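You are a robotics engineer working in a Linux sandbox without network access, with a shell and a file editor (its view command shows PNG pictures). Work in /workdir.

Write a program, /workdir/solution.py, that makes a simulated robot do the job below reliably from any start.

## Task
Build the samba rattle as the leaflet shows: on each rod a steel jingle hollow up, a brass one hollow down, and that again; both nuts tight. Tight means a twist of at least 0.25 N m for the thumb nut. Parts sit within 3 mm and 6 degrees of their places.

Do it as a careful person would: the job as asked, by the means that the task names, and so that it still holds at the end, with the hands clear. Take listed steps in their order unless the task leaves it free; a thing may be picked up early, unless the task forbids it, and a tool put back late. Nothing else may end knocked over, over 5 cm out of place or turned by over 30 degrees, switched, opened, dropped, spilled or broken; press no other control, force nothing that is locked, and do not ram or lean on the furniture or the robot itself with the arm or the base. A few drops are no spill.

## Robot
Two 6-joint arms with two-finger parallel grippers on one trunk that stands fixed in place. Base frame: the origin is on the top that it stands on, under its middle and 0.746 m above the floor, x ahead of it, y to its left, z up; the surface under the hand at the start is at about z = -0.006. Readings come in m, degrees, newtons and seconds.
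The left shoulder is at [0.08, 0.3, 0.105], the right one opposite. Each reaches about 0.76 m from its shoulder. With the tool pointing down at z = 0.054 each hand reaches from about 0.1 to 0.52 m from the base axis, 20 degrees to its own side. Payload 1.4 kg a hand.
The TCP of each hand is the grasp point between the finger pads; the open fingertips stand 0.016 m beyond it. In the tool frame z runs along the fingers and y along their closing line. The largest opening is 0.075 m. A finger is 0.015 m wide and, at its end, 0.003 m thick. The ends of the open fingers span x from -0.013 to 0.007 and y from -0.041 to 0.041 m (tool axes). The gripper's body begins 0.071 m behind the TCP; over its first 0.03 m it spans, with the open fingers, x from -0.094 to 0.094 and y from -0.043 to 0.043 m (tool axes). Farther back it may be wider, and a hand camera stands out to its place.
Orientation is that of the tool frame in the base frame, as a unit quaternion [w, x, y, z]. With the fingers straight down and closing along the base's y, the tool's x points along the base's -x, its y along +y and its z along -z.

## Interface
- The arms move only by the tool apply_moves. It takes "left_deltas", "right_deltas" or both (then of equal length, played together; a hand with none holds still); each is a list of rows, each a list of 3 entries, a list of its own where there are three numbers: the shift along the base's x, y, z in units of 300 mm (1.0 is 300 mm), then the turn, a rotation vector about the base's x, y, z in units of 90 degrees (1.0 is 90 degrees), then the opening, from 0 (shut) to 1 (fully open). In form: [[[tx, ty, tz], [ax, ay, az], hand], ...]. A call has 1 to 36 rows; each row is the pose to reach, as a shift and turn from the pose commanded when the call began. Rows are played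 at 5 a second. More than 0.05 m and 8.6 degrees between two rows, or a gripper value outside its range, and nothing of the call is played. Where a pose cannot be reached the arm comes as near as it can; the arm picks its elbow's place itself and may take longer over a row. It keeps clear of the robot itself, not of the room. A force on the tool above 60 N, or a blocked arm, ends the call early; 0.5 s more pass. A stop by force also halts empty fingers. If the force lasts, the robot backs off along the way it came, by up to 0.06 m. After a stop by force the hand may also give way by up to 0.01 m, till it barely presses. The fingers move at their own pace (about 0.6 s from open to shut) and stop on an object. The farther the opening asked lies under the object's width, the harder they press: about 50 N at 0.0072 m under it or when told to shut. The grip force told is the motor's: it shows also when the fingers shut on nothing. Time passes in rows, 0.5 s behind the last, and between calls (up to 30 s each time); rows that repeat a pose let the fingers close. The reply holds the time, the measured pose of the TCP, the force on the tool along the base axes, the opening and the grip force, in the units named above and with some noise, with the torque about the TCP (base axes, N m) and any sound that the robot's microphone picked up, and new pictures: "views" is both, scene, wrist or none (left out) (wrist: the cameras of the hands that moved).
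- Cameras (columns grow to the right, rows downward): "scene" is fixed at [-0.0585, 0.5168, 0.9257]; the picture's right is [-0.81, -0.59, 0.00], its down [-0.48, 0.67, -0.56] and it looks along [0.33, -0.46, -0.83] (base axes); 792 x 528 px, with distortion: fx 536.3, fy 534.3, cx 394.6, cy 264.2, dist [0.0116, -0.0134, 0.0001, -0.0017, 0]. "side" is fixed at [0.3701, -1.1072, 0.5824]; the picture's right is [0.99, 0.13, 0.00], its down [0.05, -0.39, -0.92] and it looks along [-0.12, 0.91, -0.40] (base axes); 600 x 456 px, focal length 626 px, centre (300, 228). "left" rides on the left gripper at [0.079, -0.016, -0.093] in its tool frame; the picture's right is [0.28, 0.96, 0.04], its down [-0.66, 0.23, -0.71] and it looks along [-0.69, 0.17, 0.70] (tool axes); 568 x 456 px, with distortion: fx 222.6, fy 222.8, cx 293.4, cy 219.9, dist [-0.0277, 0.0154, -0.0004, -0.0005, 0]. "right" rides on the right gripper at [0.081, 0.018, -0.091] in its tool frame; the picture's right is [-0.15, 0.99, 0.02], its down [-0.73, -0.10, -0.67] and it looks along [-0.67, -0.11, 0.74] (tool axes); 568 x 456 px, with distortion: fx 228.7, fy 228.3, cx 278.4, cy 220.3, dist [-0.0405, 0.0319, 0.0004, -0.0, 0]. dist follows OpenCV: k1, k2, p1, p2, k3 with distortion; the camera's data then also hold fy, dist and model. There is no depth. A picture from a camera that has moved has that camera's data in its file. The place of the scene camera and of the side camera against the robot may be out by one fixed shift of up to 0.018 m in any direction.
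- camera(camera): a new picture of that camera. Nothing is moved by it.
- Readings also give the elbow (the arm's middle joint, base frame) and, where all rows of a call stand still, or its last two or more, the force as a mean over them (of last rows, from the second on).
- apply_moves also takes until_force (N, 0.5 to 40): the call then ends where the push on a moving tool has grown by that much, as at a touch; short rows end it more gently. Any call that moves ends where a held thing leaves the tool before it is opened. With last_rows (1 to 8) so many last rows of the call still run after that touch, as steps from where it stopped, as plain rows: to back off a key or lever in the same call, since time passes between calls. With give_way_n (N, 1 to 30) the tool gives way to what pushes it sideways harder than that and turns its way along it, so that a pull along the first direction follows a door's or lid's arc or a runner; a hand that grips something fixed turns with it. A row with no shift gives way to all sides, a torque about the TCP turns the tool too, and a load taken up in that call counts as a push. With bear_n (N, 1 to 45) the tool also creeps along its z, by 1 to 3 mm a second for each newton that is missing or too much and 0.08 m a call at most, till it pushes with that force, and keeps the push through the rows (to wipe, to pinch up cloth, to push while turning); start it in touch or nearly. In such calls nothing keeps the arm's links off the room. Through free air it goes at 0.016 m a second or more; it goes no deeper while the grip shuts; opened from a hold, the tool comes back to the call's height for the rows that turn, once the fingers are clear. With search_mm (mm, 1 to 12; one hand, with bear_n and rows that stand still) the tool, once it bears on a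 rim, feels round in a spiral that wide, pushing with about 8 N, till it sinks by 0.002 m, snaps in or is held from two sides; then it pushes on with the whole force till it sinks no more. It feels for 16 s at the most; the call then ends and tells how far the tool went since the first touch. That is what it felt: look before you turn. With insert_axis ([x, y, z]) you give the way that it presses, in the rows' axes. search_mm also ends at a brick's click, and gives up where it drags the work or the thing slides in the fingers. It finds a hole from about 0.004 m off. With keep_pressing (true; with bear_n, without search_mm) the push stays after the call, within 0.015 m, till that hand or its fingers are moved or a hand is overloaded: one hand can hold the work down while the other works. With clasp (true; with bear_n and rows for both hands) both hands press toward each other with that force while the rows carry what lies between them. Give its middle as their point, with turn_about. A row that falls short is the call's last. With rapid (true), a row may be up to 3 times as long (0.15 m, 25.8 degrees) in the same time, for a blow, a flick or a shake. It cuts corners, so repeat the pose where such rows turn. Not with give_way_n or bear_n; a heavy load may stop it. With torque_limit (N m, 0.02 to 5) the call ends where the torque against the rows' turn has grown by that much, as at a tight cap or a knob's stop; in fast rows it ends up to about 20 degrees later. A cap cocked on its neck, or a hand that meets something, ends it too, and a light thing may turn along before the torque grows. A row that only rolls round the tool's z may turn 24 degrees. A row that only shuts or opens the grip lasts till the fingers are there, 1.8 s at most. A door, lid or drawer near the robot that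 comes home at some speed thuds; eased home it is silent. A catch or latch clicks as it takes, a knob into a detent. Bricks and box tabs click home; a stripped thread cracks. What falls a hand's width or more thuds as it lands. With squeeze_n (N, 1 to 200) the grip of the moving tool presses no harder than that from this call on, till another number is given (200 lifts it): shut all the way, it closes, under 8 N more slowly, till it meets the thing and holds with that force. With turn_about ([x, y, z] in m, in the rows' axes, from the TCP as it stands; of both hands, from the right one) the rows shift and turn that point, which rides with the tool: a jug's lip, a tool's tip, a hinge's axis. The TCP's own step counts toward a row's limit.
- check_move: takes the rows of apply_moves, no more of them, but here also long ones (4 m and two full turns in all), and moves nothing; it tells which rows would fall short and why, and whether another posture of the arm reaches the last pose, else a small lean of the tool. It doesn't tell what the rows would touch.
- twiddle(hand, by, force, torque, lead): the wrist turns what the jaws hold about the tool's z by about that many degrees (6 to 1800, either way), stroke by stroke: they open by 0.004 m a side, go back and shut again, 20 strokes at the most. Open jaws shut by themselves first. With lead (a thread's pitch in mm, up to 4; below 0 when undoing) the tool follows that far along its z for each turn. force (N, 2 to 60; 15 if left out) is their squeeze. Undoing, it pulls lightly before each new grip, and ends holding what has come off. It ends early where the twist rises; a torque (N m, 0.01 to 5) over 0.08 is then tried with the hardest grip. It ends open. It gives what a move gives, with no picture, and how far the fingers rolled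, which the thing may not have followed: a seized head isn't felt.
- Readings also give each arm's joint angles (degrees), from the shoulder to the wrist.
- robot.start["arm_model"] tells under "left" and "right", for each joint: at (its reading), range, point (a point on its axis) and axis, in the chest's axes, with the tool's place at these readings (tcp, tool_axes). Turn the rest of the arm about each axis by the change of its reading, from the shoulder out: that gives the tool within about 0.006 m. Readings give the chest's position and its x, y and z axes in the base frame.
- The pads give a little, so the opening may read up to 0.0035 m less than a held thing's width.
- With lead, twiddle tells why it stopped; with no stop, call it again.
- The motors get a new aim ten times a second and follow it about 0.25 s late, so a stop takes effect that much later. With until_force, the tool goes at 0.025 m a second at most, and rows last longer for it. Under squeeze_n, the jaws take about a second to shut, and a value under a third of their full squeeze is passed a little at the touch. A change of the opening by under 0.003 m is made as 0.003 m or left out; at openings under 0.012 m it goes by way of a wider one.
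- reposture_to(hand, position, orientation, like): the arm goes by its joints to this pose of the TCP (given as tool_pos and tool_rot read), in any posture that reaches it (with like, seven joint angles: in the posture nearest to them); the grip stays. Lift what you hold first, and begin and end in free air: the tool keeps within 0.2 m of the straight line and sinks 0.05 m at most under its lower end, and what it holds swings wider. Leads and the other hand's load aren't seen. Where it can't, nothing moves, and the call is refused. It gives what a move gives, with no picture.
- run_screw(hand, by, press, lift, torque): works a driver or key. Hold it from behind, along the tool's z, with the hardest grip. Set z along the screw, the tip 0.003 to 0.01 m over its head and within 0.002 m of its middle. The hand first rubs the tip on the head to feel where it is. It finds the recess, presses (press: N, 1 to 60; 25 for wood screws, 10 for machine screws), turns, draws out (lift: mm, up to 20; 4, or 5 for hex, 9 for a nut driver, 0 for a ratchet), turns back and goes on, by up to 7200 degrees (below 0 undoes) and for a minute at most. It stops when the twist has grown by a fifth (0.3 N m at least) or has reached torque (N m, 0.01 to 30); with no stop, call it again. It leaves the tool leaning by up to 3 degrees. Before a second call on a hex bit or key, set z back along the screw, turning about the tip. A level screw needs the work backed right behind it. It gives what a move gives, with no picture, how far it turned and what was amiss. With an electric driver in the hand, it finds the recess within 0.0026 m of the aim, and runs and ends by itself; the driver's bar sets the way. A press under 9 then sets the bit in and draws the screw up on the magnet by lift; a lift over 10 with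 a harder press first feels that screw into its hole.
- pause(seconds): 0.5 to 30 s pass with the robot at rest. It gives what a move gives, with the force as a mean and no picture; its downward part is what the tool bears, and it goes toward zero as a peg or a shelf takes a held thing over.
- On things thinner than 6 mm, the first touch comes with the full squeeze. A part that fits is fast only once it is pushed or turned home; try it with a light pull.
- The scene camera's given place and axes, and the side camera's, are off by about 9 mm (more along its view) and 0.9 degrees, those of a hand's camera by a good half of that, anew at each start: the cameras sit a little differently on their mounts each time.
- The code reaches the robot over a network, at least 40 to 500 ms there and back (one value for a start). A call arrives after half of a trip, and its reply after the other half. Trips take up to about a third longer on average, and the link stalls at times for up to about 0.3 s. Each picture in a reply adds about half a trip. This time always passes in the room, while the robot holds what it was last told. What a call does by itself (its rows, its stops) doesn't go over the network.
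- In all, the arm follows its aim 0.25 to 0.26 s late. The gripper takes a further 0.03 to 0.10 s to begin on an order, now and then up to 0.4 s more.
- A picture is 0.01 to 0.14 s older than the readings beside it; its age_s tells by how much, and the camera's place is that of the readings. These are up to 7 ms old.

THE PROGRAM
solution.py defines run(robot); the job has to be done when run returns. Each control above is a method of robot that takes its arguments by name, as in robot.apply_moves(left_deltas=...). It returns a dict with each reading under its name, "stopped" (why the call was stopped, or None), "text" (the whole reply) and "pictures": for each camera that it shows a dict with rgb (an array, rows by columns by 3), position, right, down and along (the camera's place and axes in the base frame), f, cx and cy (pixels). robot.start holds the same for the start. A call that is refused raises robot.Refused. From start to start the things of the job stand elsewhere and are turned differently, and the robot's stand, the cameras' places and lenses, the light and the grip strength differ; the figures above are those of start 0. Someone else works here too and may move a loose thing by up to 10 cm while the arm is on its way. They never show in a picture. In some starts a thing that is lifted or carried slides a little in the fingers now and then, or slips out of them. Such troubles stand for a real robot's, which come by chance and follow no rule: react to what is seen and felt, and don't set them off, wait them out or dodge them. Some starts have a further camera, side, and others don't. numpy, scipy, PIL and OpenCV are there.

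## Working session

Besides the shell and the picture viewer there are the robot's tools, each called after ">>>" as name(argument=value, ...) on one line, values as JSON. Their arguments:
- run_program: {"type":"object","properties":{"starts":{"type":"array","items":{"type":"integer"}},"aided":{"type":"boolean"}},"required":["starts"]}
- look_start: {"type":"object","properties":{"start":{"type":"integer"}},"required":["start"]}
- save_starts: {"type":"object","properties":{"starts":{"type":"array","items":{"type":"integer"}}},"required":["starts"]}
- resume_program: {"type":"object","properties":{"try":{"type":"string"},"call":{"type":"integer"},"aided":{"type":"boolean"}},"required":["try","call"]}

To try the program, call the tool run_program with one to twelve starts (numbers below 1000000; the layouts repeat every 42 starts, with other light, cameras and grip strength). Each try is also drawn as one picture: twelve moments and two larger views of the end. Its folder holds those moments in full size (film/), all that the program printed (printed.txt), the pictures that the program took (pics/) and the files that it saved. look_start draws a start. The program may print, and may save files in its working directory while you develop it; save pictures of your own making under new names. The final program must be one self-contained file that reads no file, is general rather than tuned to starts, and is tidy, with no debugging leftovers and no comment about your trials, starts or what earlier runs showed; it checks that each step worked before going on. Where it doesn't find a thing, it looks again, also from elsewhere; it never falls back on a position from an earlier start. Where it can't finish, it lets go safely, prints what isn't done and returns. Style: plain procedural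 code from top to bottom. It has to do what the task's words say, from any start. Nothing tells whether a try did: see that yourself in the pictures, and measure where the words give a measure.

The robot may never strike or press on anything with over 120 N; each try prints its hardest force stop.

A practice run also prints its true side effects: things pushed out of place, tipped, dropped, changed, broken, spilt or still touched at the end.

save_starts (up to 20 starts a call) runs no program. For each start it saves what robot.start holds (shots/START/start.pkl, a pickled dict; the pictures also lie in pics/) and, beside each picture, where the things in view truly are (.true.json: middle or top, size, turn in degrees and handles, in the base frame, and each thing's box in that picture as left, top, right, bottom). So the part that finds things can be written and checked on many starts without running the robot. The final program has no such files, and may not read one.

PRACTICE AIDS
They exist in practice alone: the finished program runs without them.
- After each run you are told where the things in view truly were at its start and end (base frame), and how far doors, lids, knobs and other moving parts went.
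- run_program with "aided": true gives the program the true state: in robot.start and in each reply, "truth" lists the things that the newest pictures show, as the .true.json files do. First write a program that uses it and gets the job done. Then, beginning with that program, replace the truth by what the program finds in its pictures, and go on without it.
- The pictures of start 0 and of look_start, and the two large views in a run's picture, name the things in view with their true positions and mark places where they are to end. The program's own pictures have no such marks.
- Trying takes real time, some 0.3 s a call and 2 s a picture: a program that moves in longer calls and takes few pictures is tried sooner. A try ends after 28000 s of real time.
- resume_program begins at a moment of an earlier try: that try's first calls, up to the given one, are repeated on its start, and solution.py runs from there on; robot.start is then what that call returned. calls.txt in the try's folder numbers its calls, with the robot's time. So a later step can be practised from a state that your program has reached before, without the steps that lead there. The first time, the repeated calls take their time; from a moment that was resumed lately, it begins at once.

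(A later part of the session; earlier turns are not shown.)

```bash
cd /workdir && cat src/80_nuts.py src/90_run.py
```

```text
# ---------------------------------------------------------------- tightening the nuts

TIGHT = 0.45          # N m, with a good margin over what is asked
FIRM = 0.35           # N m, enough where the fingers slip at it stroke after stroke
HOLD = 10             # N on the handle
NUT_SEAT = 82.8 * MM  # where a nut ends
HANDLE = 158          # mm along the frame
TURNED_AT = UP * 11 * MM   # in the tool frame


def plan_hold(shop, arm, x):
    """The tool pose in which shut fingers rest on the handle at x, or None."""
    point, columns = carry(shop.frame, [x * MM, 0, 18 * MM]), obstacles(shop, arm)
    best = 4, None
    for pitch, turn in product(PITCHES, (0, -30 * DEG, 30 * DEG)):
        cost = (pitch / (30 * DEG)) ** 2 + 0.25 * turn ** 2
        if cost < best[0]:
            tool = hand_pose(point, UP * 16 * MM, heading(point - arm.points[0]) + turn, pitch)
            cost += stance_cost(shop, columns, arm, raised(tool, 12 * MM), 0, 20 * MM)
            best = min(best, (cost, tool), key=lambda stance: stance[0])
    return best[1]


def hold_down(shop, arm, tool):
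    """Press on a handle with shut fingers, and stay there."""
    arm.grip = 40 * MM
    come_over(shop, arm, tool, tool[2, 3] + 50 * MM)
    planned = shop.frame
    tool = find_frame(shop, [look(arm)], [planned], 12, 8) @ inverse(planned) @ tool
    arm.grip = 13 * MM
    straight(arm, raised(tool, 12 * MM))
    bring(arm, np.zeros(3), tool[:3, 3] + UP * 10 * MM, 1.5 * MM)
    straight(arm, tool, 4 * MM, press=2)
    arm.rest = arm.joints
    follow(arm, [arm.rest], 4 * MM, press=HOLD)
    note("hold", step_between(tool, tool_now(arm)) * SHOW, arm.reply[arm.side + "_ft_force"])  # dev
    require(norm(tool_now(arm)[:3, 3] - tool[:3, 3]) < 7 * MM, "the other hand did not come to rest on the handle")


def plan_strokes(shop, arm, nut):
    """The pitch and the first and last bearing of the widest clockwise stroke that has room."""
    centre, columns = carry(shop.frame, nut.place[:3, 3]), obstacles(shop, arm, without=nut)
    bearings = heading(centre - arm.points[0]) + np.arange(90, -91, -15) * DEG
    best = 0, None
    for pitch in PITCHES:
        free = [stance_cost(shop, columns, arm, hand_pose(centre + UP * 8 * MM, TURNED_AT, bearing, pitch),
                            40 * MM, 8 * MM) < 0.8 for bearing in bearings]
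        for first, last in combinations(range(len(bearings)), 2):
            worth = (last - first) * np.cos(1.5 * pitch)
            if all(free[first:last + 1]) and worth > best[0]:
                best = worth, SimpleNamespace(arm=arm, pitch=pitch, first=bearings[first], last=bearings[last])
    return best[1]


def swing(stroke, centre, start, end, **options):
    """Turn the hand about the vertical through a point, from one bearing to another."""
    arm, path = stroke.arm, [stroke.arm.joints]
    for bearing in np.linspace(start, end, int(abs(end - start) / (7 * DEG)) + 2):
        path.append(joints_for(arm, hand_pose(centre, TURNED_AT, bearing, stroke.pitch), path[-1], margin=-2 * DEG))
        require(path[-1] is not None, "the hand cannot turn there")
    ways = np.gradient(path[1:], axis=0)
    return follow(arm, [joints + lead(3 * way) for joints, way in zip(path[1:], ways)], **options)


def wind(stroke, centre, held):
    """Turn the gripped nut through one stroke, slowly where it resists. Gives the bearing reached and the most twist."""
    arm, bearing, most = stroke.arm, stroke.first, 0
    idle, slow_until, give_up = arm.reply[arm.side + "_torque"][2], bearing - 2 * DEG, stroke.last
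    while bearing > give_up and most < TIGHT and holding(arm):
        slowly = bearing > slow_until
        goal = max(bearing - 3 * DEG, stroke.last) if slowly else stroke.last
        went = swing(stroke, centre, bearing, goal, press=3 if held else 18, torque_limit=1 if slowly else 0.2)
        if held and not went:    # a stop also ends the other hand's push
            follow(arm.other, [arm.other.rest], 4 * MM, press=HOLD)
        lag = wrapped(bearing_of(tool_now(arm)) - goal)
        twist = min(arm.reply[arm.side + "_torque"][2] - idle, 1.2 * STIFFNESS[5] * lag) * went * holding(arm)
        bearing, most = goal if went else goal + lag, max(most, twist)
        if twist > 0.15 or not went:
            slow_until = bearing - 36 * DEG
        if twist > FIRM:
            give_up = max(give_up, bearing - 40 * DEG)
        note("wind", round((stroke.first - bearing) / DEG), went, round(lag / DEG, 1), round(arm.reply[arm.side + "_torque"][2] - idle, 2), arm.reply["left_ft_force"], arm.reply["right_ft_force"], round(arm.opening / MM, 1))  # dev
    return bearing + wrapped(bearing_of(tool_now(arm)) - bearing), most


def see_nut(shop, arm, nut):
    """The middle of a nut on its post."""
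    views = [look(arm)]
    frame = find_frame(shop, views, [shop.frame], 6, 5)
    place = see_on_pin(views, frame, "nut", nut.place[0, 3] / MM, NUT_SEAT)
    require(place is not None, "it is not on its post")
    nut.place = at_height(nut.place, (inverse(frame) @ place)[2, 3])
    return place[:3, 3]


def tighten(shop, nut):
    """Screw a nut down until it is tight, while the other hand holds the frame by its far handle."""
    x = nut.place[0, 3] / MM
    arm = shop.arms[bool(x * shop.frame[1, 0] < 0)]
    helper = arm.other
    hold = plan_hold(shop, helper, -np.sign(x) * HANDLE)
    if not plan_strokes(shop, arm, nut):
        arm, helper, hold = helper, arm, None
    if hold is None:
        park(shop, helper)
    else:
        park(shop, arm)
        hold_down(shop, helper, hold)
    stroke = plan_strokes(shop, arm, nut)
    require(stroke, "there is no room to turn it")
    note("STROKE", x, arm.side, hold is not None, round(stroke.pitch / DEG), round((stroke.first - stroke.last) / DEG))  # dev
    arm.grip = WIDTH["nut"] + 15 * MM
    come_over(shop, arm, hand_pose(carry(shop.frame, nut.place[:3, 3]), TURNED_AT, stroke.first, stroke.pitch), 135 * MM)
    home, twists = see_nut(shop, arm, nut), [0]
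    for height in (22 * MM, 3 * MM):
        straight(arm, hand_pose(home + UP * height, TURNED_AT, stroke.first, stroke.pitch))
    while twists[-1] < TIGHT and min(twists[-3:]) < FIRM:
        require(len(twists) * (stroke.first - stroke.last) < 10 * 2 * np.pi, "it turns without getting tight")
        if len(twists) > 1:
            swing(stroke, centre + UP * 2 * MM, bearing, stroke.first)
        centre = see_nut(shop, arm, nut)
        bring(arm, TURNED_AT, centre, 1.2 * MM)
        set_grip(arm, WIDTH["nut"] - 9 * MM)
        require(holding(arm) and arm.opening < WIDTH["nut"] + 2 * MM, "the fingers did not close on it")
        homeward = np.clip((home - centre) * [0.4, 0.4, 0], -2 * MM, 2 * MM)
        bearing, twist = wind(stroke, centre + homeward, hold is not None)
        twists.append(twist)
        set_grip(arm, WIDTH["nut"] + 15 * MM)
    require(nut.place[2, 3] < NUT_SEAT + 3 * MM, "it jams before it is down")


def clear_away(shop):
    """Take both hands off the work, the one that is higher first."""
    for arm in sorted(shop.arms, key=lambda arm: -tool_now(arm)[2, 3]):
        if holding(arm):
            set_grip(arm, arm.opening + 15 * MM)
        arm.rest = FOLDED
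        park(shop, arm)


# ---------------------------------------------------------------- the job

# The leaflet's steps: the kind of part, the pins that each get one, and the height at which it sits.
STEPS = [("steel", RODS, 22.3 * MM), ("brass", RODS, 23.3 * MM), ("steel", RODS, 33 * MM), ("brass", RODS, 34 * MM),
         ("sleeve", POSTS, 40 * MM), ("rail", [0], 67.5 * MM), ("nut", POSTS, 89.3 * MM)]


def run(robot):
    shop = survey(robot)
    try:
        for kind, pins, seat in STEPS:
            checkpoint(shop)  # dev
            pins = list(pins)
            while pins:
                pins.remove(add_part(shop, kind, pins, seat))
        for nut in shop.built[-2:]:
            checkpoint(shop)  # dev
            for attempt in range(4):
                tight = succeeds("nut", tighten, shop, nut)
                clear_away(shop)
                if tight:
                    break
                seek_frame(shop, look_over(shop))
            require(tight, "a nut is not tight")
        print("The rattle is built and both nuts are tight.")
    except RuntimeError as trouble:
        print(f"Not finished: {trouble}.")
        clear_away(shop)
```

```bash
cd /workdir && cat src/40_camera.py src/42_parts.py src/45_rough.py
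```

```text
# ---------------------------------------------------------------- the hand cameras

# The fingers' outlines as a hand's camera sees them, with y measured outward from the pad.
FINGERS = MM * np.array([
    [[-44.22, 0.39, -35.82], [-29.65, 0.48, -15.04], [-16.87, 0.06, 1.17], [-4.13, 0.07, 15.4], [7.35, 0.07, 15.25],
     [7.15, 2.66, 14.03], [7.39, 6.83, -11.09], [7.57, 7.54, -13.96], [8.41, 21.19, -49.31]],
    [[-37.38, 0.8, -25.74], [-26.84, 0.51, -9.09], [-17.51, -0.1, 1.18], [-4.59, -0.06, 15.93], [7.2, 0, 15.73],
     [6.29, 2.86, 14.77], [6.13, 7.45, -10.61], [6.32, 8.22, -13.28], [6.04, 23.13, -48.56]]])
FINGER_ROOT = MM * np.array([[12, 27, -66], [20, 27, -75], [20, 0, -75], [-60, 0, -62]])
PALM = MM * np.array([[-60, 70, -62], [-60, -70, -62], [10, -70, -140], [10, 70, -140]])


def finger_outline(arm, opening, side, root=False):
    points = FINGERS[0 if side == arm.mirror else 1]
    points = np.vstack([points, FINGER_ROOT]) if root else points
    return ((points + [0, opening / 2, 0]) * [1, side, 1])[::side]


def pixels(view, points):
    """Where points of the room lie in a picture."""
    local = carry(inverse(view.camera), points)
    x, y = np.moveaxis(local[..., :2] / np.maximum(local[..., 2:], MM), -1, 0)
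    k1, k2, p1, p2 = view.distortion[:4]
    r2 = np.minimum(x * x + y * y, 4)
    scale = 1 + k1 * r2 + k2 * r2 * r2 + 2 * np.clip(p1 * y + p2 * x, -0.1, 0.1)
    bent = np.stack([x * scale + p2 * r2, y * scale + p1 * r2], axis=-1)
    return np.clip(bent * np.diag(view.lens)[:2] + view.lens[:2, 2], -20000, 20000)


def sample(image, places, how=cv2.INTER_LINEAR):
    return cv2.remap(image, places.astype(np.float32), None, how)


def hand_mask(view, holding=False):
    """1 where the hand hides nothing. A held part is hidden by the camera's own side's finger at most."""
    mask = np.ones(view.image.shape[:2], np.uint8)
    shapes = [finger_outline(view.arm, view.opening, side, root=True) for side in (1, -1)
              if not holding or side * view.arm.mount[1, 3] > view.opening / 2]
    for shape in shapes + [PALM]:
        cv2.fillPoly(mask, [pixels(view, carry(view.tool, shape)).round().astype(np.int32)], 0)
    return cv2.erode(mask, np.ones((7, 7), np.uint8), borderValue=0)


def place_view(view):
    view.tool = true_pose(view.arm, view.joints)
    view.camera = view.tool @ view.arm.mount


def make_view(arm, picture):
    view = SimpleNamespace(
        arm=arm, joints=arm.joints + arm.play, opening=arm.opening, likeness={},
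        image=picture["rgb"].astype(np.float32) * arm.balance,
        lens=np.array([[picture["f"], 0, picture["cx"]], [0, picture.get("fy", picture["f"]), picture["cy"]],
                       [0, 0, 1]]),
        distortion=np.array(picture.get("dist", np.zeros(5)), float))
    place_view(view)
    view.mask = hand_mask(view)
    return view


def look(arm):
    return make_view(arm, arm.robot.camera(camera=arm.side)["pictures"][arm.side])


def beads(view, line):
    """Points along a line of corners, a few pixels apart, with their pixels and the normals there."""
    lengths = norm(np.diff(unit(line - view.camera[:3, 3]), axis=0)) * view.lens[0, 0]
    at = np.interp(np.arange(1, lengths.sum(), 3), np.r_[0, np.cumsum(lengths)], np.arange(len(line)))
    way = np.diff(line, axis=0)[at.astype(int)]
    points = line[at.astype(int)] + way * (at % 1)[:, None]
    places = pixels(view, points)
    along = unit(pixels(view, points + 0.1 * MM * unit(way)) - places)
    return points, places, along[:, ::-1] * [1, -1]


def edge_offsets(image, places, normals, reach):
    """How far along each normal the nearest clear edge lies, and how strong it is.

    In an image of one channel, only edges that fall along the normal count.
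    """
    steps = np.arange(-reach - 1, reach + 1.01, 0.5)
    line = places[:, None] + steps[:, None] * normals[:, None]
    aside = normals[:, None, ::-1] * [0.8, -0.8]
    profile = sum(sample(image, line + k * aside, cv2.INTER_CUBIC) for k in (-1, 0, 1)) / 3
    slope = (profile[:, :-3] + profile[:, 1:-2] - profile[:, 2:-1] - profile[:, 3:]) / 2
    slope = norm(slope) if slope.ndim == 3 else slope
    steps = steps[2:-3] + 0.25
    before, here, after = slope[:, :-2], slope[:, 1:-1], slope[:, 2:]
    peaks = here * (here >= before) * (here >= after)
    best = np.arange(len(places)), np.argmax(peaks * np.exp(-0.5 * (steps / reach) ** 2), axis=1)
    bend = np.minimum(before[best] - 2 * here[best] + after[best], -1e-9)
    return steps[best[1]] + 0.25 * np.clip((before[best] - after[best]) / bend, -1, 1), peaks[best]


def edge_slopes(view, points, normals, about):
    """How far outline points move along their normals as their body shifts, and turns about a point."""
    places = pixels(view, points)
    slopes = np.stack([((pixels(view, points + 1e-6 * axis) - places) * normals).sum(axis=1) / 1e-6
                       for axis in np.eye(3)], axis=1)
    return np.hstack([slopes, np.cross(points - about, slopes)])


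def edge_weights(offsets, reach):
    return 2 / np.hypot(1, offsets / (0.2 * reach))


def best_step(terms, straying, spread):
    """The least-squares step for rows of weighted slopes and misses, with a pull back to the expected."""
    slopes = terms[:, :-1] * spread
    return spread * np.linalg.solve(slopes.T @ slopes + np.eye(len(spread)),
                                    slopes.T @ terms[:, -1] - straying / spread)


def find_mount(arm, views):
    """Find how the camera sits on the hand and what its colour cast is, from the dark grey fingers."""
    view = SimpleNamespace(**vars(views[0]))
    view.camera = arm.mount
    image = np.mean([other.image for other in views], axis=0)
    outlines = [finger_outline(arm, view.opening, side) for side in (1, -1)]
    points, _, normals = map(np.vstack, zip(*[beads(view, line) for line in outlines]))
    shade = cv2.GaussianBlur(np.log(image.mean(axis=2) + 5), (0, 0), 1.5)
    shifts, scores = MM * np.array(list(product(np.arange(-18, 18.1, 1.2), repeat=3))), []
    for some in np.array_split(shifts, 31):
        places = pixels(view, points[::3] - some[:, None])
        contrast = sample(shade, places + 2 * normals[::3]) - sample(shade, places - 2 * normals[::3])
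        scores.extend(np.clip(contrast, -0.15, 0.3).sum(axis=1))
    view.camera = pose(shifts[np.argmax(scores)]) @ arm.mount
    for reach in (5, 4, 3, 2, 2, 2):
        points, places, normals = map(np.vstack, zip(*[beads(view, line) for line in outlines]))
        offsets, strength = edge_offsets(-image.mean(axis=2), places, normals, reach)
        inside = np.all((places > 8) & (places < np.array(shade.shape[::-1]) - 8), axis=1)
        weights = edge_weights(offsets, reach) * (strength > 3) * inside
        terms = np.c_[-edge_slopes(view, points, normals, view.camera[:3, 3]), offsets] * weights[:, None]
        view.camera = nudged(view.camera, best_step(terms, step_between(arm.mount, view.camera),
                                                    np.repeat([5 * MM, 0.4 * DEG], 3)))
    grey = np.median(sample(image, (places - 5 * normals)[None, inside])[0], axis=0)
    arm.mount, arm.balance = view.camera, grey.mean() / grey
    for view in views:
        view.image = view.image * arm.balance
        place_view(view)
        view.mask = hand_mask(view)
    arm.dbg = np.median(np.abs(offsets))  # dev


# ---------------------------------------------------------------- the parts

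def ring(radius, *heights, x=0, count=36):
    angles = np.arange(count) * 2 * np.pi / count
    return MM * np.array([[x + radius * np.cos(a), radius * np.sin(a), z] for z in heights for a in angles])


def corners(xs, ys, zs):
    return MM * np.array(list(product(xs, ys, zs)))


RODS, POSTS = (-56, 0, 56), (-106, 106)    # in mm along the frame
JINGLES = ("steel", "brass")
COUNT = {"steel": 6, "brass": 6, "sleeve": 2, "rail": 1, "nut": 2}

# A part is drawn from convex pieces, from the top down, each in its colour or as a mere mark.
SHAPES = {
    "frame": [("mark", ring(2.89, 72, 87.3, x=x)) for x in POSTS]
    + [("frame", corners([x], (-15, 15), [17.3])) for x in (-124.7, 124.7)]
    + [("frame", corners((-150, 150), (-17.55, 17.55), (0, 16.9)))],
    "rail": [("mark", ring(3.5 if x in POSTS else 2.85, 5, x=x)) for x in RODS + POSTS]
    + [("rail", corners((-125.1, 125.1), (-16.14, 16.14), (-4.8, 5)))],
    "steel": [("mark", ring(2.75, -4.2)), ("steel", np.vstack([ring(21.88, -0.5, 0.5), ring(6, -5)])),
              ("mark", ring(2.75, -4.5))],
    "brass": [("mark", ring(2.7, 4.3)), ("brass", np.vstack([ring(21.75, -0.5, 0.5), ring(6, 5)])),
              ("mark", ring(2.7, 4.2))],
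    "sleeve": [("mark", ring(3.3, 22.3)), ("sleeve", ring(8.73, -22.5, 22.3)), ("mark", ring(3.3, -22.5))],
    "nut": [("mark", ring(3.1, 5.55)), ("nut", ring(12.95, -5.55, 5.55, count=12)), ("brass", ring(7.2, -10, -5.55)),
            ("mark", ring(3.1, -10))]}
BODIES = {kind: dict(shape)[kind] for kind, shape in SHAPES.items()}
STORED_AT = {"frame": 0, "rail": 19 * MM, "steel": 24.75 * MM, "brass": 17.6 * MM, "sleeve": 22.5 * MM, "nut": 10 * MM}


def underside(kind, place):
    """The height of a part's lowest point."""
    return min(carry(place, piece)[:, 2].min() for _, piece in SHAPES[kind])


def likeness(view, kind):
    """How much each pixel looks like this kind of part."""
    if kind not in view.likeness:
        red, green, blue = np.moveaxis(np.log(cv2.GaussianBlur(view.image, (0, 0), 0.7) + 3), -1, 0)
        bright = np.maximum(np.maximum(red, green), blue)
        red, blue = red - green, blue - green
        if kind == "frame":
            like = np.clip((np.minimum(-red, -1.8 * blue) - 0.1) / 0.4, 0, 1)
        elif kind in ("rail", "brass"):
            like = np.clip((np.minimum(red, 0) - blue - 0.4) / 0.45, 0, 1)
        elif kind == "sleeve":
            like = np.clip((blue - 0.5 * red - 0.2) / 0.5, 0, 1)
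        elif kind == "steel":
            pale = np.clip(3 - np.hypot(red, blue) / 0.14, 0, 1) * np.clip((bright - 3.7) / 0.5, 0, 1)
            like = pale * np.clip(0.85 - 4 * red + 1.9 * blue, 0, 1.3)
        else:
            like = -2 * np.maximum(bright, 3.0) - 3 * np.clip(np.abs(red), 0, 0.2)
        view.likeness[kind] = like.astype(np.float16)
    return view.likeness[kind].astype(np.float32)


def assembly(built):
    """The shape of the frame with these parts on it. Of a stack of jingles, only the top one shows."""
    stacks = {round(part.place[0, 3] / MM): part for part in built if part.kind in JINGLES}
    pieces = SHAPES["frame"] + [(colour, carry(part.place, piece)) for part in built for colour, piece in SHAPES[part.kind]
                                if part.kind not in JINGLES or any(part is top for top in stacks.values())]
    for x in RODS:
        foot = stacks[x].place[2, 3] / MM + 5 * (stacks[x].kind == "brass") if x in stacks else 18
        pieces.append(("mark", ring(2, foot, 71.5, x=x, count=12)))
    return sorted(pieces, key=lambda piece: -piece[1][:, 2].max())


def silhouettes(view, shape, place):
    """For each piece that shows: its colour, and points, pixels and outward normals along its outline."""
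    found, mask = [], view.mask.copy()
    for colour, piece in shape[::1 if (inverse(place) @ view.camera)[2, 3] > 0 else -1]:
        rays = unit(carry(inverse(view.camera) @ place, piece))
        middle = rays.mean(axis=0)
        if middle[2] > 0.1:
            flat = rays[:, :2] / (rays @ middle)[:, None]
            order = cv2.convexHull(flat.astype(np.float32), returnPoints=False)[:, 0]
            points, places, normals = beads(view, carry(place, piece[np.r_[order, order[0]]]))
            spots = np.clip(places.round(), 0, np.array(mask.shape[::-1]) - 1).astype(np.int32)
            x, y, z = carry(inverse(view.tool), points).T
            in_pad = (np.abs(y) > view.opening / 2 - MM) & (x < 9 * MM) & (z < 18 * MM) & (z - x < 23 * MM)
            on_handle = np.abs(carry(inverse(place), points)[:, 0]) > 125.5 * MM
            ahead = carry(inverse(view.camera), points)[:, 2] > 10 * MM
            shown = (mask[spots[:, 1], spots[:, 0]] > 0) & ahead & ~in_pad & ~on_handle
            if shown.any():
                found.append((colour, points[shown], places[shown], normals[shown]))
                cv2.polylines(cv2.fillPoly(mask, [spots], 0), [spots], True, 0, 5)
    return found


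def edge_terms(view, shape, place, reach):
    """Weighted slopes and misses of a shape's edges in a view, and which points of its outline fit."""
    terms, fitting = [np.zeros((0, 7))], [np.zeros(0, bool)]
    for colour, points, places, normals in silhouettes(view, shape, place):
        if colour != "mark" or reach <= 3:
            image = view.image if reach <= 3 else 60 * likeness(view, colour)
            offsets, strength = edge_offsets(image, places, normals, reach)
            clear = strength > (4 if colour == "nut" else 8)
            if colour != "mark":
                inner, outer = sample(likeness(view, colour), places + (offsets + [[-2], [2]])[..., None] * normals)
                fitting.append(clear & (inner - outer > 0.2) & (np.abs(offsets) < 1))
                clear = clear * np.where(inner - outer > 0.2, 1, 0.7 * (colour in ("steel", "nut") and reach <= 3))
            weights = edge_weights(offsets, reach) * clear
            terms.append(np.c_[edge_slopes(view, points, normals, place[:3, 3]), offsets] * weights[:, None])
    return np.vstack(terms), np.concatenate(fitting)


def fitted(views, shape, guess, spread):
    """The pose that fits a shape's edges best, and the share of its outline that is borne out.

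    The spread tells how far off the guess may be, along and about the shape's own axes.
    """
    place, axes = guess, np.kron(np.eye(2), guess[:3, :3])
    for reach in (3, 3, 3, 2, 2, 2, 2):
        terms, fitting = map(np.concatenate, zip(*[edge_terms(view, shape, place, reach) for view in views]))
        terms[:, :6] = terms[:, :6] @ axes
        place = nudged(place, axes @ best_step(terms, step_between(guess, place) @ axes, spread))
    return place, fitting.sum() / (len(fitting) + 4)


def leeway(across, up, tilt, turn):
    return np.array([across * MM, across * MM, up * MM, tilt * DEG, tilt * DEG, turn * DEG])


def searched(views, shape, guesses, shifts):
    """Of the guessed poses and their shifts, the one whose outlines lie best on edges in the pictures."""
    results = []
    for guess in guesses:
        score, count = np.zeros(len(shifts)), 4
        for view in views:
            for colour, points, _, normals in silhouettes(view, shape, guess):
                every = len(points) // 80 + 1
                places = pixels(view, points[::every] + shifts[:, None])
                inner, outer = places - 1.7 * normals[::every], places + 1.7 * normals[::every]
                ratio = (sample(view.image, inner) + 10) / (sample(view.image, outer) + 10)
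                evidence = norm(np.log(ratio)).clip(0, 0.5) * 0.6
                if colour != "mark":
                    like = likeness(view, colour)
                    evidence += (sample(like, inner) - sample(like, outer)).clip(-0.3, 0.5)
                score += (evidence * sample(view.mask, places)).sum(axis=1)
                count += places.shape[1]
        score = score / count - 0.5 * norm(shifts)
        results.append((score.max(), pose(shifts[score.argmax()]) @ guess))
    return max(results, key=lambda result: result[0])[1]


def level_shifts(most, step=2):
    return corners(np.arange(-most, most + 0.1, step), np.arange(-most, most + 0.1, step), [0])


# ---------------------------------------------------------------- the table from above

CELL = 2 * MM
MAP = np.stack(np.meshgrid(np.arange(-0.2, 0.9, CELL), np.arange(-0.9, 1.0, CELL), [0.0]), axis=-1)[:, :, 0]
MIDDLE = norm((MAP - [0.3, 0, 0]) / [0.2, 0.45, 1]) < 1    # the cells right ahead of the arms


def from_above(view, height, *images):
    """Images of a view, as they fall on the cells of the map at this height."""
    places = cv2.resize(pixels(view, MAP[2::5, 2::5] + UP * height).astype(np.float32), None, fx=5, fy=5)
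    return [sample(image, places) for image in images]


def rough_calibration(arm, views):
    """Find the joints' offsets from marks that show in several pictures."""
    sift = cv2.SIFT_create(contrastThreshold=0.012)
    seen = []
    for view in views:
        grey, mask = from_above(view, 10 * MM, view.image.mean(axis=2).clip(0, 255).astype(np.uint8), view.mask)
        spots = sift.detect(grey, cv2.erode(mask, np.ones((9, 9), np.uint8)))
        spots = {spot.pt: cv2.KeyPoint(*spot.pt, spot.size, 0, 0, spot.octave) for spot in spots if spot.size < 8}
        spots, looks = sift.compute(grey, list(spots.values()))
        points = np.array([(*spot.pt, 0) for spot in spots]).reshape(-1, 3) * CELL + MAP[0, 0] + UP * 10 * MM
        seen.append((points, looks, unit(carry(inverse(view.camera), points))))
    pairs = []
    for (i, (points, looks, rays)), (j, (others, other_looks, other_rays)) in combinations(enumerate(seen), 2):
        if min(len(points), len(others)) > 2:
            for best, second in cv2.BFMatcher().knnMatch(looks, other_looks, 2):
                a, b = best.queryIdx, best.trainIdx
                if best.distance < min(200, 0.8 * second.distance) and norm(points[a] - others[b]) < 70 * MM:
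                    pairs.append((i, j, rays[a], other_rays[b]))
    first, second, first_rays, second_rays = map(np.array, zip(*pairs))

    def misses(change):
        errors = ERROR_MEAN + np.r_[change, np.zeros(12)] * ERROR_SPREAD
        cameras = np.array([true_pose(arm, view.joints, errors) @ arm.mount for view in views])
        a = np.einsum("nij,nj->ni", cameras[first, :3, :3], first_rays)
        b = np.einsum("nij,nj->ni", cameras[second, :3, :3], second_rays)
        base = cameras[second, :3, 3] - cameras[first, :3, 3]
        across_a, across_b = np.cross(base, a), np.cross(base, b)
        apart = 250 * (across_a * b).sum(axis=1) / (np.hypot(norm(across_a), norm(across_b)) + 1e-9)
        return np.r_[np.sign(apart) * np.sqrt(np.log1p((apart / slack) ** 2)) * 0.5, change]

    change = np.zeros(6)
    for slack in (8, 3, 1):
        change = least_squares(misses, change).x
    arm.errors = ERROR_MEAN + np.r_[change, np.zeros(12)] * ERROR_SPREAD
    start = views[0].joints
    arm.errors[6:9] = chain(arm, start)[0][:3, 3] + UP * 5 * MM - true_pose(arm, start)[:3, 3]
    for view in views:
        place_view(view)
    arm.dbg = len(first), np.percentile(np.abs(misses(change)) * 2, [25, 50, 75])  # dev
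```

```bash
cd /workdir && cat src/47_fine.py src/48_table.py src/50_find.py; cat dev/harness.py dev/lo.py dev/mkshops.py dev/drops.py dev/drops_m.py dev/jobs.py dev/m_drop.py dev/m_one.py
```

```text
def blended(views, height, image_of):
    """One map from many views, each cell mostly from the views nearest to it."""
    total, weights = 0, 1e-9
    for view in views:
        image, mask = from_above(view, height, image_of(view), view.mask)
        weight = mask * cv2.resize(norm(MAP[2::5, 2::5] - view.camera[:3, 3]) ** -6, None, fx=5, fy=5)
        total, weights = total + image * weight, weights + weight
    return np.where(weights > 1e-9, total / weights, np.nan).astype(np.float32)


def candidates(views, kind, region=True, lift=0):
    """Likely poses for parts of a kind, the likeliest first: where the map has their colour and shape."""
    if kind in ("frame", "rail"):
        rim = np.vstack([corners(np.linspace(-118, 118, 10), (-17, 17), [0]), corners((-125, 125), (-8, 0, 8), [0])])
        outward = np.where(np.abs(rim) >= [125 * MM, 17 * MM, 1], np.sign(rim), 0)
        turns = np.arange(0, 180, 2) * DEG
    else:
        rim = ring(BODIES[kind][0, 0] / MM, 0, count=16)
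        outward, turns = unit(rim), [0]
    for view in views:
        view.likeness.clear()
    level = blended(views, max(STORED_AT[kind], 12 * MM) + lift, lambda view: likeness(view, kind))
    plain = np.nan_to_num(level, nan=np.nanmedian(level))
    cells = np.flatnonzero((cv2.morphologyEx(plain, cv2.MORPH_GRADIENT, np.ones((25, 25))) > 0.3) & region)
    scores, headings = np.zeros(level.size), np.zeros(level.size)
    for turn in turns:
        inner, outer = [np.round((rim + side * outward) @ rot(-UP * turn) / CELL).astype(int) @ [1, level.shape[1], 0]
                        for side in (-5 * MM, 7 * MM)]
        score = np.mean([np.nan_to_num(level.take(cells + a, mode="clip") - level.take(cells + b, mode="clip"),
                                       nan=0.1).clip(-0.5, 0.5) for a, b in zip(inner, outer)], axis=0) * 2
        better = score > scores[cells]
        scores[cells[better]], headings[cells[better]] = score[better], turn
    scores = cv2.GaussianBlur(scores.reshape(level.shape), (0, 0), 0.8).ravel()
    places, found = MAP.reshape(-1, 3), []
    while scores.max() > 0.4 and len(found) < 12:
        best = scores.argmax()
        found.append(pose(places[best] + UP * STORED_AT[kind], rot(UP * headings[best])))
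        found[-1][3, 0] = scores[best] * 1e-12  # dev
        scores[norm(places - places[best]) < max(1.5 * norm(rim).max(), 20 * MM)] = 0
    return found


def fine_calibration(arms, views):
    """Fit the arms' errors, together with the places of the larger parts, to those parts' edges."""
    kinds, guesses = zip(*[(kind, place) for kind, count in (("frame", 1), ("rail", 1), ("steel", 6), ("brass", 6))
                           for place in candidates(views, kind)[:count]])
    places, expected = list(guesses), [arm.errors for arm in arms]
    spread = np.concatenate([ERROR_SPREAD] * 2 + [
        leeway(10, 0.1, 0.05, 3) if kind == "frame" else leeway(10, 0.5, 1, 3) for kind in kinds])
    for reach in (12, 9, 6, 4, 3, 3, 2, 2):
        rows = []
        for view in views:
            arm, column = view.arm, 18 * (view.arm is arms[1])
            twists = np.array([step_between(view.tool, true_pose(arm, view.joints, arm.errors + 1e-6 * one)) / 1e-6
                               for one in np.eye(18)])
            for index, (kind, place) in enumerate(zip(kinds, places)):
                if norm(place[:3, 3] - view.camera[:3, 3]) < 0.48:
                    terms = edge_terms(view, SHAPES[kind], place, reach)[0] * 0.4
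                    shifts = twists[:, :3] + np.cross(twists[:, 3:], place[:3, 3] - view.tool[:3, 3])
                    row = np.zeros((len(terms), len(spread) + 1))
                    row[:, column:column + 18] = -terms[:, :6] @ np.c_[shifts, twists[:, 3:]].T
                    row[:, 36 + 6 * index:42 + 6 * index], row[:, -1] = terms[:, :6], terms[:, 6]
                    rows.append(row)
        straying = [arm.errors - errors for arm, errors in zip(arms, expected)] + list(map(step_between, guesses, places))
        step = best_step(np.vstack(rows), np.concatenate(straying), spread)
        for arm, change in zip(arms, step[:36].reshape(2, 18)):
            arm.errors = arm.errors + change
        places = list(map(nudged, places, step[36:].reshape(-1, 6)))
        for view in views:
            place_view(view)
    arms[0].dbg = kinds, guesses, places, np.vstack(rows)[:, -1]  # dev


def read_map(cells, points):
    """A map's values at rows of points."""
    return sample(cells, ((points - MAP[0, 0])[..., :2] / CELL).clip(0, [540, 940]))


def depth_inside(region, gaps):
    """How far each cell lies inside a region, once gaps of so many cells in it are closed."""
    region = cv2.morphologyEx(region, cv2.MORPH_CLOSE, cv2.getStructuringElement(cv2.MORPH_ELLIPSE, (gaps, gaps)))
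    return CELL * (cv2.distanceTransform(region, cv2.DIST_L2, 5) - cv2.distanceTransform(1 - region, cv2.DIST_L2, 5))


def roughness(view):
    shade = np.log(cv2.GaussianBlur(view.image, (0, 0), 1.2) + 10)
    return cv2.morphologyEx(shade, cv2.MORPH_GRADIENT, np.ones((3, 3))).max(axis=2)


def bare_map(views):
    """For each cell of the map, how far it is from anything that lies on the table."""
    rough = np.nan_to_num(blended(views, 4 * MM, roughness), nan=1)
    smooth = rough < max(0.055, 2 * np.percentile(rough[MIDDLE], 30))
    patches = cv2.connectedComponents(smooth.astype(np.uint8), connectivity=4)[1]
    return depth_inside((patches == np.bincount(patches[smooth & MIDDLE]).argmax()).astype(np.uint8), 5) + 3 * MM


def table_map(views):
    """For each cell of the map, how far it lies inside the open table, clear of walls and leaflet."""
    red, green, blue = [blended(views, 0, lambda view: np.log(view.image[..., channel] + 3)) for channel in range(3)]
    tint = cv2.GaussianBlur(np.nan_to_num(np.dstack([red - green + 0.02, 0.5 * (blue - green)])), (0, 0), 1)
    bare = bare_map(views) > 4 * MM
    usual = np.median(tint[bare & MIDDLE], axis=0)
    wooden = (tint[..., 0] > 0.1) & (tint[..., 1] < -0.08)
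    plain = (tint @ usual > 0.55 * usual @ usual) & (unit(tint) @ unit(usual) > 0.85) | wooden | bare
    plain = cv2.morphologyEx(plain.astype(np.uint8), cv2.MORPH_OPEN, np.ones((3, 3), np.uint8))
    outline = max(cv2.findContours(plain, cv2.RETR_EXTERNAL, cv2.CHAIN_APPROX_SIMPLE)[0], key=cv2.contourArea)
    return depth_inside(cv2.fillPoly(np.zeros_like(plain), [outline], 1), 25)


# ---------------------------------------------------------------- finding things

SURVEY = DEG * np.array([
    [0, 0, 88, 85, 90, 0], [-20, -12, 104, 76, 90, 20], [-20, -10, 98, 85, 80, 110], [45, -5, 92, 85, 80, 95],
    [45, 12, 78, 84, 100, 30], [55, -12, 100, 78, 90, -5], [70, 0, 88, 85, 80, -50], [55, 0, 88, 85, 105, -110],
    [15, 0, 88, 85, 105, -115], [-10, -5, 92, 85, 78, -85], [25, 5, 80, 82, 90, -25], [0, 5, 82, 85, 100, 50],
    [0, -24, 110, 85, 90, 0]])
LEANS = {"steel": (0, 180, 20, 45), "brass": (0, 180, 20, 45), "sleeve": (0, 90), "rail": [0], "nut": (0, 90, 180)}


def best_views(views, place, count=5):
    """The nearest views that show this place."""
    around = carry(pose(place[:3, 3]), ring(16, 0, count=6))[None]
    showing = [view for view in views if sample(view.mask, pixels(view, around)).all()]
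    return sorted(showing, key=lambda view: norm(view.camera[:3, 3] - place[:3, 3]))[:count]


def resting_poses(kind, place):
    """The ways in which a part can lie at a place, on the table or on a board."""
    turns = [(heading(place[:3, 0]), tilt) for tilt in LEANS[kind] if tilt % 180 == 0]
    turns += [(turn * DEG, tilt) for tilt in LEANS[kind] if tilt % 180
              for turn in range(0, 180 if kind == "sleeve" else 360, 15 if tilt == 90 else 40)]
    lying = [tilted(place[:3, 3], turn, tilt * DEG) for turn, tilt in turns]
    return [raised(way, floor * MM - underside(kind, way)) for way in lying for floor in (0, 8)]


def play_of(kind, place):
    """How far a resting part may be from where it is guessed."""
    turn = 15 if kind == "nut" else 2
    if kind in JINGLES:
        return leeway(3, 1.5, 2 if np.sin(lean(place)) < 0.1 else 8, turn)
    if np.sin(lean(place)) > 0.7:
        return np.array([1.5 * MM, 3 * MM, 3 * MM, 8 * DEG, 0.5 * DEG, turn * DEG])
    return leeway(3, 1.5, 0.2, turn)


def on_peg(kind, place):
    return kind in JINGLES and abs(place[2, 3] - STORED_AT[kind]) < 3 * MM and lean(place) < 8 * DEG


def hole_contrast(view, kind, place):
    """How much the spot where a jingle's hole should be stands out from all around it. In a bowl it is fainter."""
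    middles = SHAPES[kind][0][1].mean(axis=0) + level_shifts(1, 1)[:, None]
    spots = pixels(view, carry(place, middles + np.vstack([np.zeros(3), ring(4.5, 0, count=8)])))
    colours = np.log(sample(view.image, spots) + 10)
    colours = colours - 0.6 * colours.mean(axis=2, keepdims=True)
    return norm(colours[:, 1:] - colours[:, :1]).min(axis=1).max() + 0.1 * (middles[0, 0, 2] * place[2, 2] < 0)


def which_way_up(views, kind, place):
    """A jingle's outline is the same either way up, but off its peg its hole tells."""
    if kind not in JINGLES or on_peg(kind, place):
        return place
    return max(place, place @ pose(axes=rot([np.pi, 0, 0])),
               key=lambda way: sum(hole_contrast(view, kind, way) for view in views))


def settle(views, kind, place):
    """How a part lies near a place, and how well the views bear that out."""
    fits = []
    for guesses, most in ([place], 6), (resting_poses(kind, place), 12):
        if not fits or fits[0][1] < 0.75 or abs(fits[0][0][2, 3] - place[2, 3]) > 3 * MM:
            guess = searched(views, SHAPES[kind], guesses, level_shifts(24 if kind == "sleeve" else most))
            fits.append(fitted(views, SHAPES[kind], guess, play_of(kind, guess)))
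    place, support = max(fits, key=lambda fit: fit[1])
    return which_way_up(views, kind, place), support


def find(shop, views, kind, count):
    """The poses of up to so many loose parts of a kind."""
    found, pins = [], [shop.frame @ pose([x * MM, 0, 0]) for x in RODS + POSTS]
    for lift in (0, -13 * MM):
        for place in candidates(views, kind, shop.table > -25 * MM, lift):
            near, sure = best_views(views, place, 8 if kind == "rail" else 5), [fit[0] for fit in found if fit[1] > 0.6]
            if near and len(sure) < count and all(apart(place, other) > 18 * MM for other in sure):
                place, support = settle(near, kind, place)
                note("find", kind, place[:3, 3] / MM, round(lean(place) / DEG), round(support, 2))  # dev
                doubts = [apart(place, other) < 12 * MM for other in shop.empty + [part.place for part in shop.loose]]
                if support > 0.4 and all(apart(place, pin) > 8 * MM for pin in pins):
                    found.append((place, support - 0.2 * sum(doubts)))
    places = []
    for place, _ in sorted(found, key=lambda fit: -fit[1]):
        if all(apart(place, other) > 16 * MM for other in places):
            places.append(place)
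    return places[:count]


def find_frame(shop, views, guesses, along, across):
    """Find the frame within so many mm of one of the guesses, and give its pose as these views have it."""
    shape, best = assembly(shop.built), (None, 0.25)
    shifts = corners(np.arange(-along, along + 1, 2), np.arange(-across, across + 1), [0])
    for guess in guesses:
        near = best_views(views, guess, 8) or views
        guess = searched(near, shape, [guess], shifts @ guess[:3, :3].T)
        best = max(best, fitted(near, shape, guess, leeway(2, 1.2, 0.25, 1)), key=lambda fit: fit[1])
    place = best[0]
    require(place is not None, "the frame is not where it was")
    note("frame", step_between(shop.frame, place) * SHOW, round(best[1], 2))  # dev
    sketch(views[-1], (list(shop.built), place))  # dev
    shop.frame = pose(place[:3, 3] * [1, 1, 0], rot(UP * heading(place[:3, 0])))
    return place


def seek_frame(shop, views):
    """Find the frame where it was or, from many views, anywhere: by its bar or by the rail on top of it."""
    places = [shop.frame] if shop.built else []
    if len(views) > 1:
        places += candidates(views, "frame")[:2]
        if any(part.kind == "rail" for part in shop.built):
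            places += candidates(views, "rail", lift=50 * MM)[:2]
    turned = [place @ pose(axes=rot(UP * np.pi * (place[:3, 0] @ shop.frame[:3, 0] < 0))) for place in places]
    return find_frame(shop, views, [at_height(place, 0) for place in turned], 20, 8)


def missing(shop):
    """How many parts of each kind are still to go on the frame."""
    return Counter(COUNT) - Counter(part.kind for part in shop.built)


def take_stock(shop, views):
    """Find the frame and all the parts that are still to go on it."""
    seek_frame(shop, views)
    shop.bare, shop.loose = bare_map(views), []
    for kind, count in missing(shop).items():
        shop.loose += [SimpleNamespace(kind=kind, place=place) for place in find(shop, views, kind, count)]


def sweep(arm):
    """Pictures of the table all round one arm."""
    views = []
    for joints in SURVEY:
        follow(arm, [joints])
        views.append(look(arm))
    follow(arm, [FOLDED])
    return views


def survey(robot):
    """Look over the table with both hands, learn the arms' errors and find all the parts."""
    arms = [make_arm(robot, side) for side in ("left", "right")]
    arms[0].other, arms[1].other = arms[1], arms[0]
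    views = [make_view(arm, robot.start["pictures"][arm.side]) for arm in arms]
    follow(arms[1], [SURVEY[0], FOLDED])
    for arm in arms:
        views += sweep(arm)
        own = [view for view in views if view.arm is arm]
        find_mount(arm, own)
        rough_calibration(arm, own)
    fine_calibration(arms, views)
    shop = SimpleNamespace(robot=robot, arms=arms, frame=pose(axes=rot(UP * np.pi / 2)), built=[], empty=[], failed=[],
                           table=table_map(views))
    take_stock(shop, views)
    shop.pegs = [part.place for part in shop.loose if on_peg(part.kind, part.place)]
    return shop


# ---- dev harness
import pickle as _pk, time as _tm
_LOG=[]
class _Rec:
    def __init__(s,r):
        s._r=r;s.start=r.start;s.Refused=r.Refused;s.n=0;s._note('start',{},r.start)
    def _note(s,name,kw,r):
        _LOG.append((name,kw,{k:(v if k!='pictures' else {c:{a:b for a,b in p.items() if a!='rgb'} for c,p in v.items()}) for k,v in r.items()}))
    def __getattr__(s,name):
        if name.startswith('__'): raise AttributeError(name)
        def f(**kw):
            s.n+=1
            try: r=getattr(s._r,name)(**kw)
            except s.Refused as e:
                _LOG.append((name,kw,{'refused':str(e),'pictures':{}}));raise
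            s._note(name,kw,r)
            if r.get('stopped') or 'out of reach' in r['text']: note('!!',name,r.get('stopped'),[v for k,v in r.items() if 'out of reach' in k])
            for k,v in r.items():
                if 'sound' in k or 'heard' in k: note('!! sound',v)
            return r
        return f
_run=run
def run(robot):
    global _R
    _R=_Rec(robot)
    try: _run(_R)
    finally:
        if type(robot).__name__!='Replay': _pk.dump(_LOG,open('log.pkl','wb'))
        print('cpu',round(_tm.process_time()))
SHOW=np.repeat([1e3,1/DEG],3)
np.set_printoptions(precision=2,suppress=True,linewidth=200)
def note(*a): print(_R.n,*a,file=open('notes.txt','a'))
def sketch(view,*things):
    _LOG[-1][2]['sketch']=(view.arm.side,view.camera,view.tool,view.opening,view.joints,_LOG[-1][2].get('sketch',[()])[-1]+things)
def checkpoint(shop):
    for a in shop.arms: a.robot=None
    shop.robot=None;rep=[a.reply for a in shop.arms]
    for a in shop.arms: a.reply={k:v for k,v in a.reply.items() if k!='pictures'}
    _pk.dump(shop,open(f'shop{_R.n}.pkl','wb'));note('checkpoint')
    for a in shop.arms: a.robot=_R
    shop.robot=_R
def restore(robot):
    import zlib,base64
    shop=_pk.loads(zlib.decompress(base64.b64decode(_STATE)));shop.robot=robot;shop.table=shop.table.astype(np.float32)*0.004
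    for a in shop.arms: a.robot=robot
    return shop
# helpers: views of a recorded survey / look_over
exec(open('/workdir/dev/t0.py').read())
def shops(R): return sorted((int(os.path.basename(f)[4:-4]),f) for f in glob.glob(R.dir+'/shop*.pkl'))
def views_between(R,shop,a,b):
    V=[]
    for i in range(a,b+1):
        r=R.L[i][2]
        if 'left_tool_pos' in r:
            for arm in shop.arms: take_readings(arm,r)
        for arm in shop.arms:
            if arm.side in r['pictures']: V.append(make_view(arm,R.get(i)['pictures'][arm.side]));V[-1].call=i
    return V
def first(run):
    R=Replay(run);n,f=shops(R)[0];shop=pickle.load(open(f,'rb'));return R,shop,views_between(R,shop,0,n)
def last(run):
    R=Replay(run);(a,_),(n,f)=shops(R)[-2:];shop=pickle.load(open(f,'rb'));return R,shop,views_between(R,shop,a+1,n)
def topdown(V,h=0): return np.nan_to_num(np.dstack([blended(V,h,lambda v:v.image[...,c]) for c in(2,1,0)]))
def cell(p): return tuple(((np.asarray(p)[:2]-MAP[0,0,:2])/CELL).round().astype(int).tolist())
SHOW=np.repeat([1e3,1/DEG],3)
def sketch(*a): pass
_s=open('/workdir/dev/sk.py').read();exec(_s[_s.index('def getview'):_s.index('if __name__')])
cv2.setNumThreads(1)
# offline survey for all layouts -> dev/cache/shop<s>.pkl
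exec(open('/workdir/dev/lo.py').read())
for s in list(range(42))[int(sys.argv[1])::2] if len(sys.argv)==2 else map(int,sys.argv[2:]):
    runs=[os.path.basename(d) for d in sorted(glob.glob(f'/workdir/runs/*_start{s}')) if os.path.exists(d+'/shop55.pkl')]
    log=[]
    def note(*a): log.append(a)
    if runs: shop=survey(Replay(runs[-1]))
    else:
        R,arms,V,T=load(s);arms[0].other,arms[1].other=arms[::-1]
        for a in arms: find_mount(a,V[a.side]);rough_calibration(a,V[a.side])
        views=V['left']+V['right'];fine_calibration(arms,views)
        shop=SimpleNamespace(robot=R,arms=arms,frame=pose(axes=rot(UP*np.pi/2)),built=[],empty=[],failed=[],table=table_map(views));take_stock(shop,views)
        shop.pegs=[p.place for p in shop.loose if on_peg(p.kind,p.place)]
    shop.robot=None
    for a in shop.arms: a.robot=None;a.reply={};a.joints=a.aim=FOLDED
    pickle.dump(shop,open(f'/workdir/dev/cache/shop{s}.pkl','wb'))
    sup=[([l[-1] for l in log if l[0]=='find' and norm(l[2]*MM-p.place[:3,3])<1e-6][0],p.kind) for p in shop.loose]
    if len(shop.loose)!=17 or len(shop.pegs)!=12 or min(sup)[0]<0.55 or max(lean(p.place) for p in shop.loose)>0.1: print(s,len(shop.loose),len(shop.pegs),min(sup),[(p.kind,round(lean(p.place)/DEG)) for p in shop.loose if lean(p.place)>0.1],flush=True)
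exec(open('/workdir/dev/lo.py').read())
src=open('/workdir/dev/sk.py').read();exec(src[src.index('def draw'):src.index('if __name__')])
ims=[];names=[]
for s in sys.argv[2:]:
    R,shop,V=last(f'018_start{s}');log=[]
    def note(*a): log.append(a)
    def sketch(*a): pass
    t=time.process_time();take_stock(shop,V);print(s,'cpu',round(time.process_time()-t),len(log),Counter(p.kind for p in shop.loose))
    pickle.dump(shop,open(f'/workdir/dev/cache/drop{s}.pkl','wb'))
    for p in shop.loose:
        sup=[l[-1] for l in log if l[0]=='find' and norm(l[2]*MM-p.place[:3,3])<1e-6][0]
        if lean(p.place)>5*DEG or abs(p.place[2,3]-STORED_AT[p.kind])>3*MM or sup<0.6:
            v=best_views(V,p.place)[0];u=pixels(v,p.place[:3,3]).clip(30,[538,426]).astype(int)
            ims.append(draw(v,[(p.kind,p.place)],3,[u[0]-30,u[1]-30,u[0]+30,u[1]+30]));names.append(f'{s} z{p.place[2,3]/MM:.0f} l{lean(p.place)/DEG:.0f} {sup}')
pickle.dump((ims,names),open(sys.argv[1],'wb'))
import sys,pickle;sys.path.insert(0,'/workdir/dev')
from mont import mont
A=[pickle.load(open(f,'rb')) for f in('/tmp/1.pkl','/tmp/2.pkl')]
mont(A[0][0]+A[1][0],9,'/tmp/a.png',1,A[0][1]+A[1][1])
import re,sys,glob,numpy as np
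np.set_printoptions(precision=1,suppress=True,linewidth=200,sign=' ',floatmode='fixed')
def vec(l,k=0): return np.array([float(x) for x in re.findall(r'\[([^\]]*)\]',l)[k].replace(',',' ').split()])
def jobs(d):
    J=[];j=None
    for l in open(d+'/notes.txt'):
        w=l.split()
        if w[1]=='PLAN': j=dict(run=d.split('/')[-1],call=int(w[0]),kind=w[2],x=w[3],side=w[4],pitch=int(w[5].strip('(,')),L=[]);J.append(j)
        elif w[1] in('STROKE','hold'): j=None
        elif j: j['L'].append(l)
    return J
def get(j,k): return [l for l in j['L'] if l.split(None,1)[1].startswith(k)]
if __name__=='__main__':
  for d in sorted(sum([glob.glob('/workdir/runs/'+a+'*') for a in sys.argv[1:]],[])):
    for j in jobs(d):
        s=get(j,'sunk');h=get(j,'held');o=get(j,'on pin');t=get(j,'TROUBLE');f=get(j,'frame')
        if not s: continue
        H=np.array([vec(l) for l in h])
        print(j['run'][9:],j['call'],j['kind'],j['x'],j['side'][0],j['pitch'],'n',len(s),vec(s[-1])[:2],'held',np.median(H[:5,[0,1,2,4]],0),np.median(H[-3:,[0,2,4]],0),'fs',min(float(l.split()[-1]) for l in f),'on',*( (vec(o[0])[2].round(1),o[0].split()[-1]) if o else ()),*[l.split(None,2)[2].strip() for l in t])


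def free_spot(shop,arm,taken):
    cols=obstacles(shop,arm);best=(0,None)
    for r in (0.24,0.28,0.32,0.36):
        for a in np.arange(-30,85,6)*DEG:
            p=arm.points[0]*[1,1,0]+r*np.array([np.cos(a),-arm.mirror*np.sin(a),0])
            q=carry(inverse(shop.frame),p)
            d=min([(norm(cols[:,:2]-p[:2])-cols[:,3]).min(),inside_table(shop,p)[0]-0.12,np.hypot(max(abs(q[0])-0.12,0),max(abs(q[1])-0.12,0))]+[norm(p-t)-0.02 for t in taken])
            if d>best[0]: best=(d,p)
    note('spot',best);return best[1]
def flat_test(shop,kind,taken):
    job=next_job(shop,kind,[0]);arm=job.arm
    take(shop,job);p=free_spot(shop,arm,taken);taken.append(p)
    b=heading(p-arm.points[0]);tool=hand_pose(p,16*MM,b,0)
    come_over(shop,arm,tool,50*MM);straight(arm,raised(tool,2*MM),4*MM);let_go(arm,kind)
    part=SimpleNamespace(kind=kind,place=pose(p+UP*(5 if kind=='steel' else 0.5)*MM))
    for press,pitch in ((2,0),(6,0),(14,0),(5,15),(5,-10)):
        arm.grip=60*MM
        straight(arm,raised(hand_pose(part.place[:3,3]*[1,1,0],16*MM,b,pitch*DEG),40*MM))
        if see_part(arm,part,20)<0.3: break
        tool=hand_pose(part.place[:3,3]*[1,1,0],16*MM,b,pitch*DEG)@pose([-(1.5 if pitch==0 else 7 if pitch>0 else -4)*MM,0,0])
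        straight(arm,raised(tool,4*MM),6*MM);see_part(arm,part,3)
        bring(arm,np.zeros(3),tool[:3,3]+UP*4*MM,1*MM)
        straight(arm,raised(tool,-1*MM),3*MM,press=press)
        note('touch',step_between(tool,tool_now(arm))*SHOW,arm.reply[arm.side+'_ft_force'])
        arm.grip=35*MM;follow(arm,[arm.joints]*3,press=press);look(arm)
        o=arm.opening;straight(arm,raised(tool_now(arm),25*MM));look(arm)
        note('FLAT',kind,press,pitch,o,arm.opening,arm.reply[arm.side+'_grip_force'])
        if holding(arm): straight(arm,raised(tool,2*MM),4*MM)
        set_grip(arm,60*MM)
    rise(arm)
def run(robot):
    shop=survey(robot);checkpoint(shop)
    for part in shop.loose:
        if part.kind in('nut','sleeve') and (lean(part.place)>1 or part is shop.loose[-1]):
            arm=min(shop.arms,key=lambda a:norm(a.points[0]-part.place[:3,3]));park(shop,arm.other)
            for t in(-70,0,70):
                try: come_over(shop,arm,hand_pose(part.place[:3,3],0,heading(part.place[:3,3]-arm.points[0])+t*DEG,0),110*MM);sketch(look(arm))
                except RuntimeError as e: note('TROUBLE',e)
    taken=[]
    for kind in('brass','steel'): succeeds(kind,flat_test,shop,kind,taken)
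    for n,kind in enumerate(['steel','brass']*5+['sleeve','nut']):
        job=next_job(shop,kind,[0])
        if job and succeeds(kind,take,shop,job): note('DROP',kind,job.part.place[:3,3]/MM)
        if job: let_go(job.arm,kind);sketch(look(job.arm))
    checkpoint(shop)
    look_over(shop);checkpoint(shop);robot.camera(camera='scene')


STEPS=STEPS[4:]
def plan_hold(*a): return None
```

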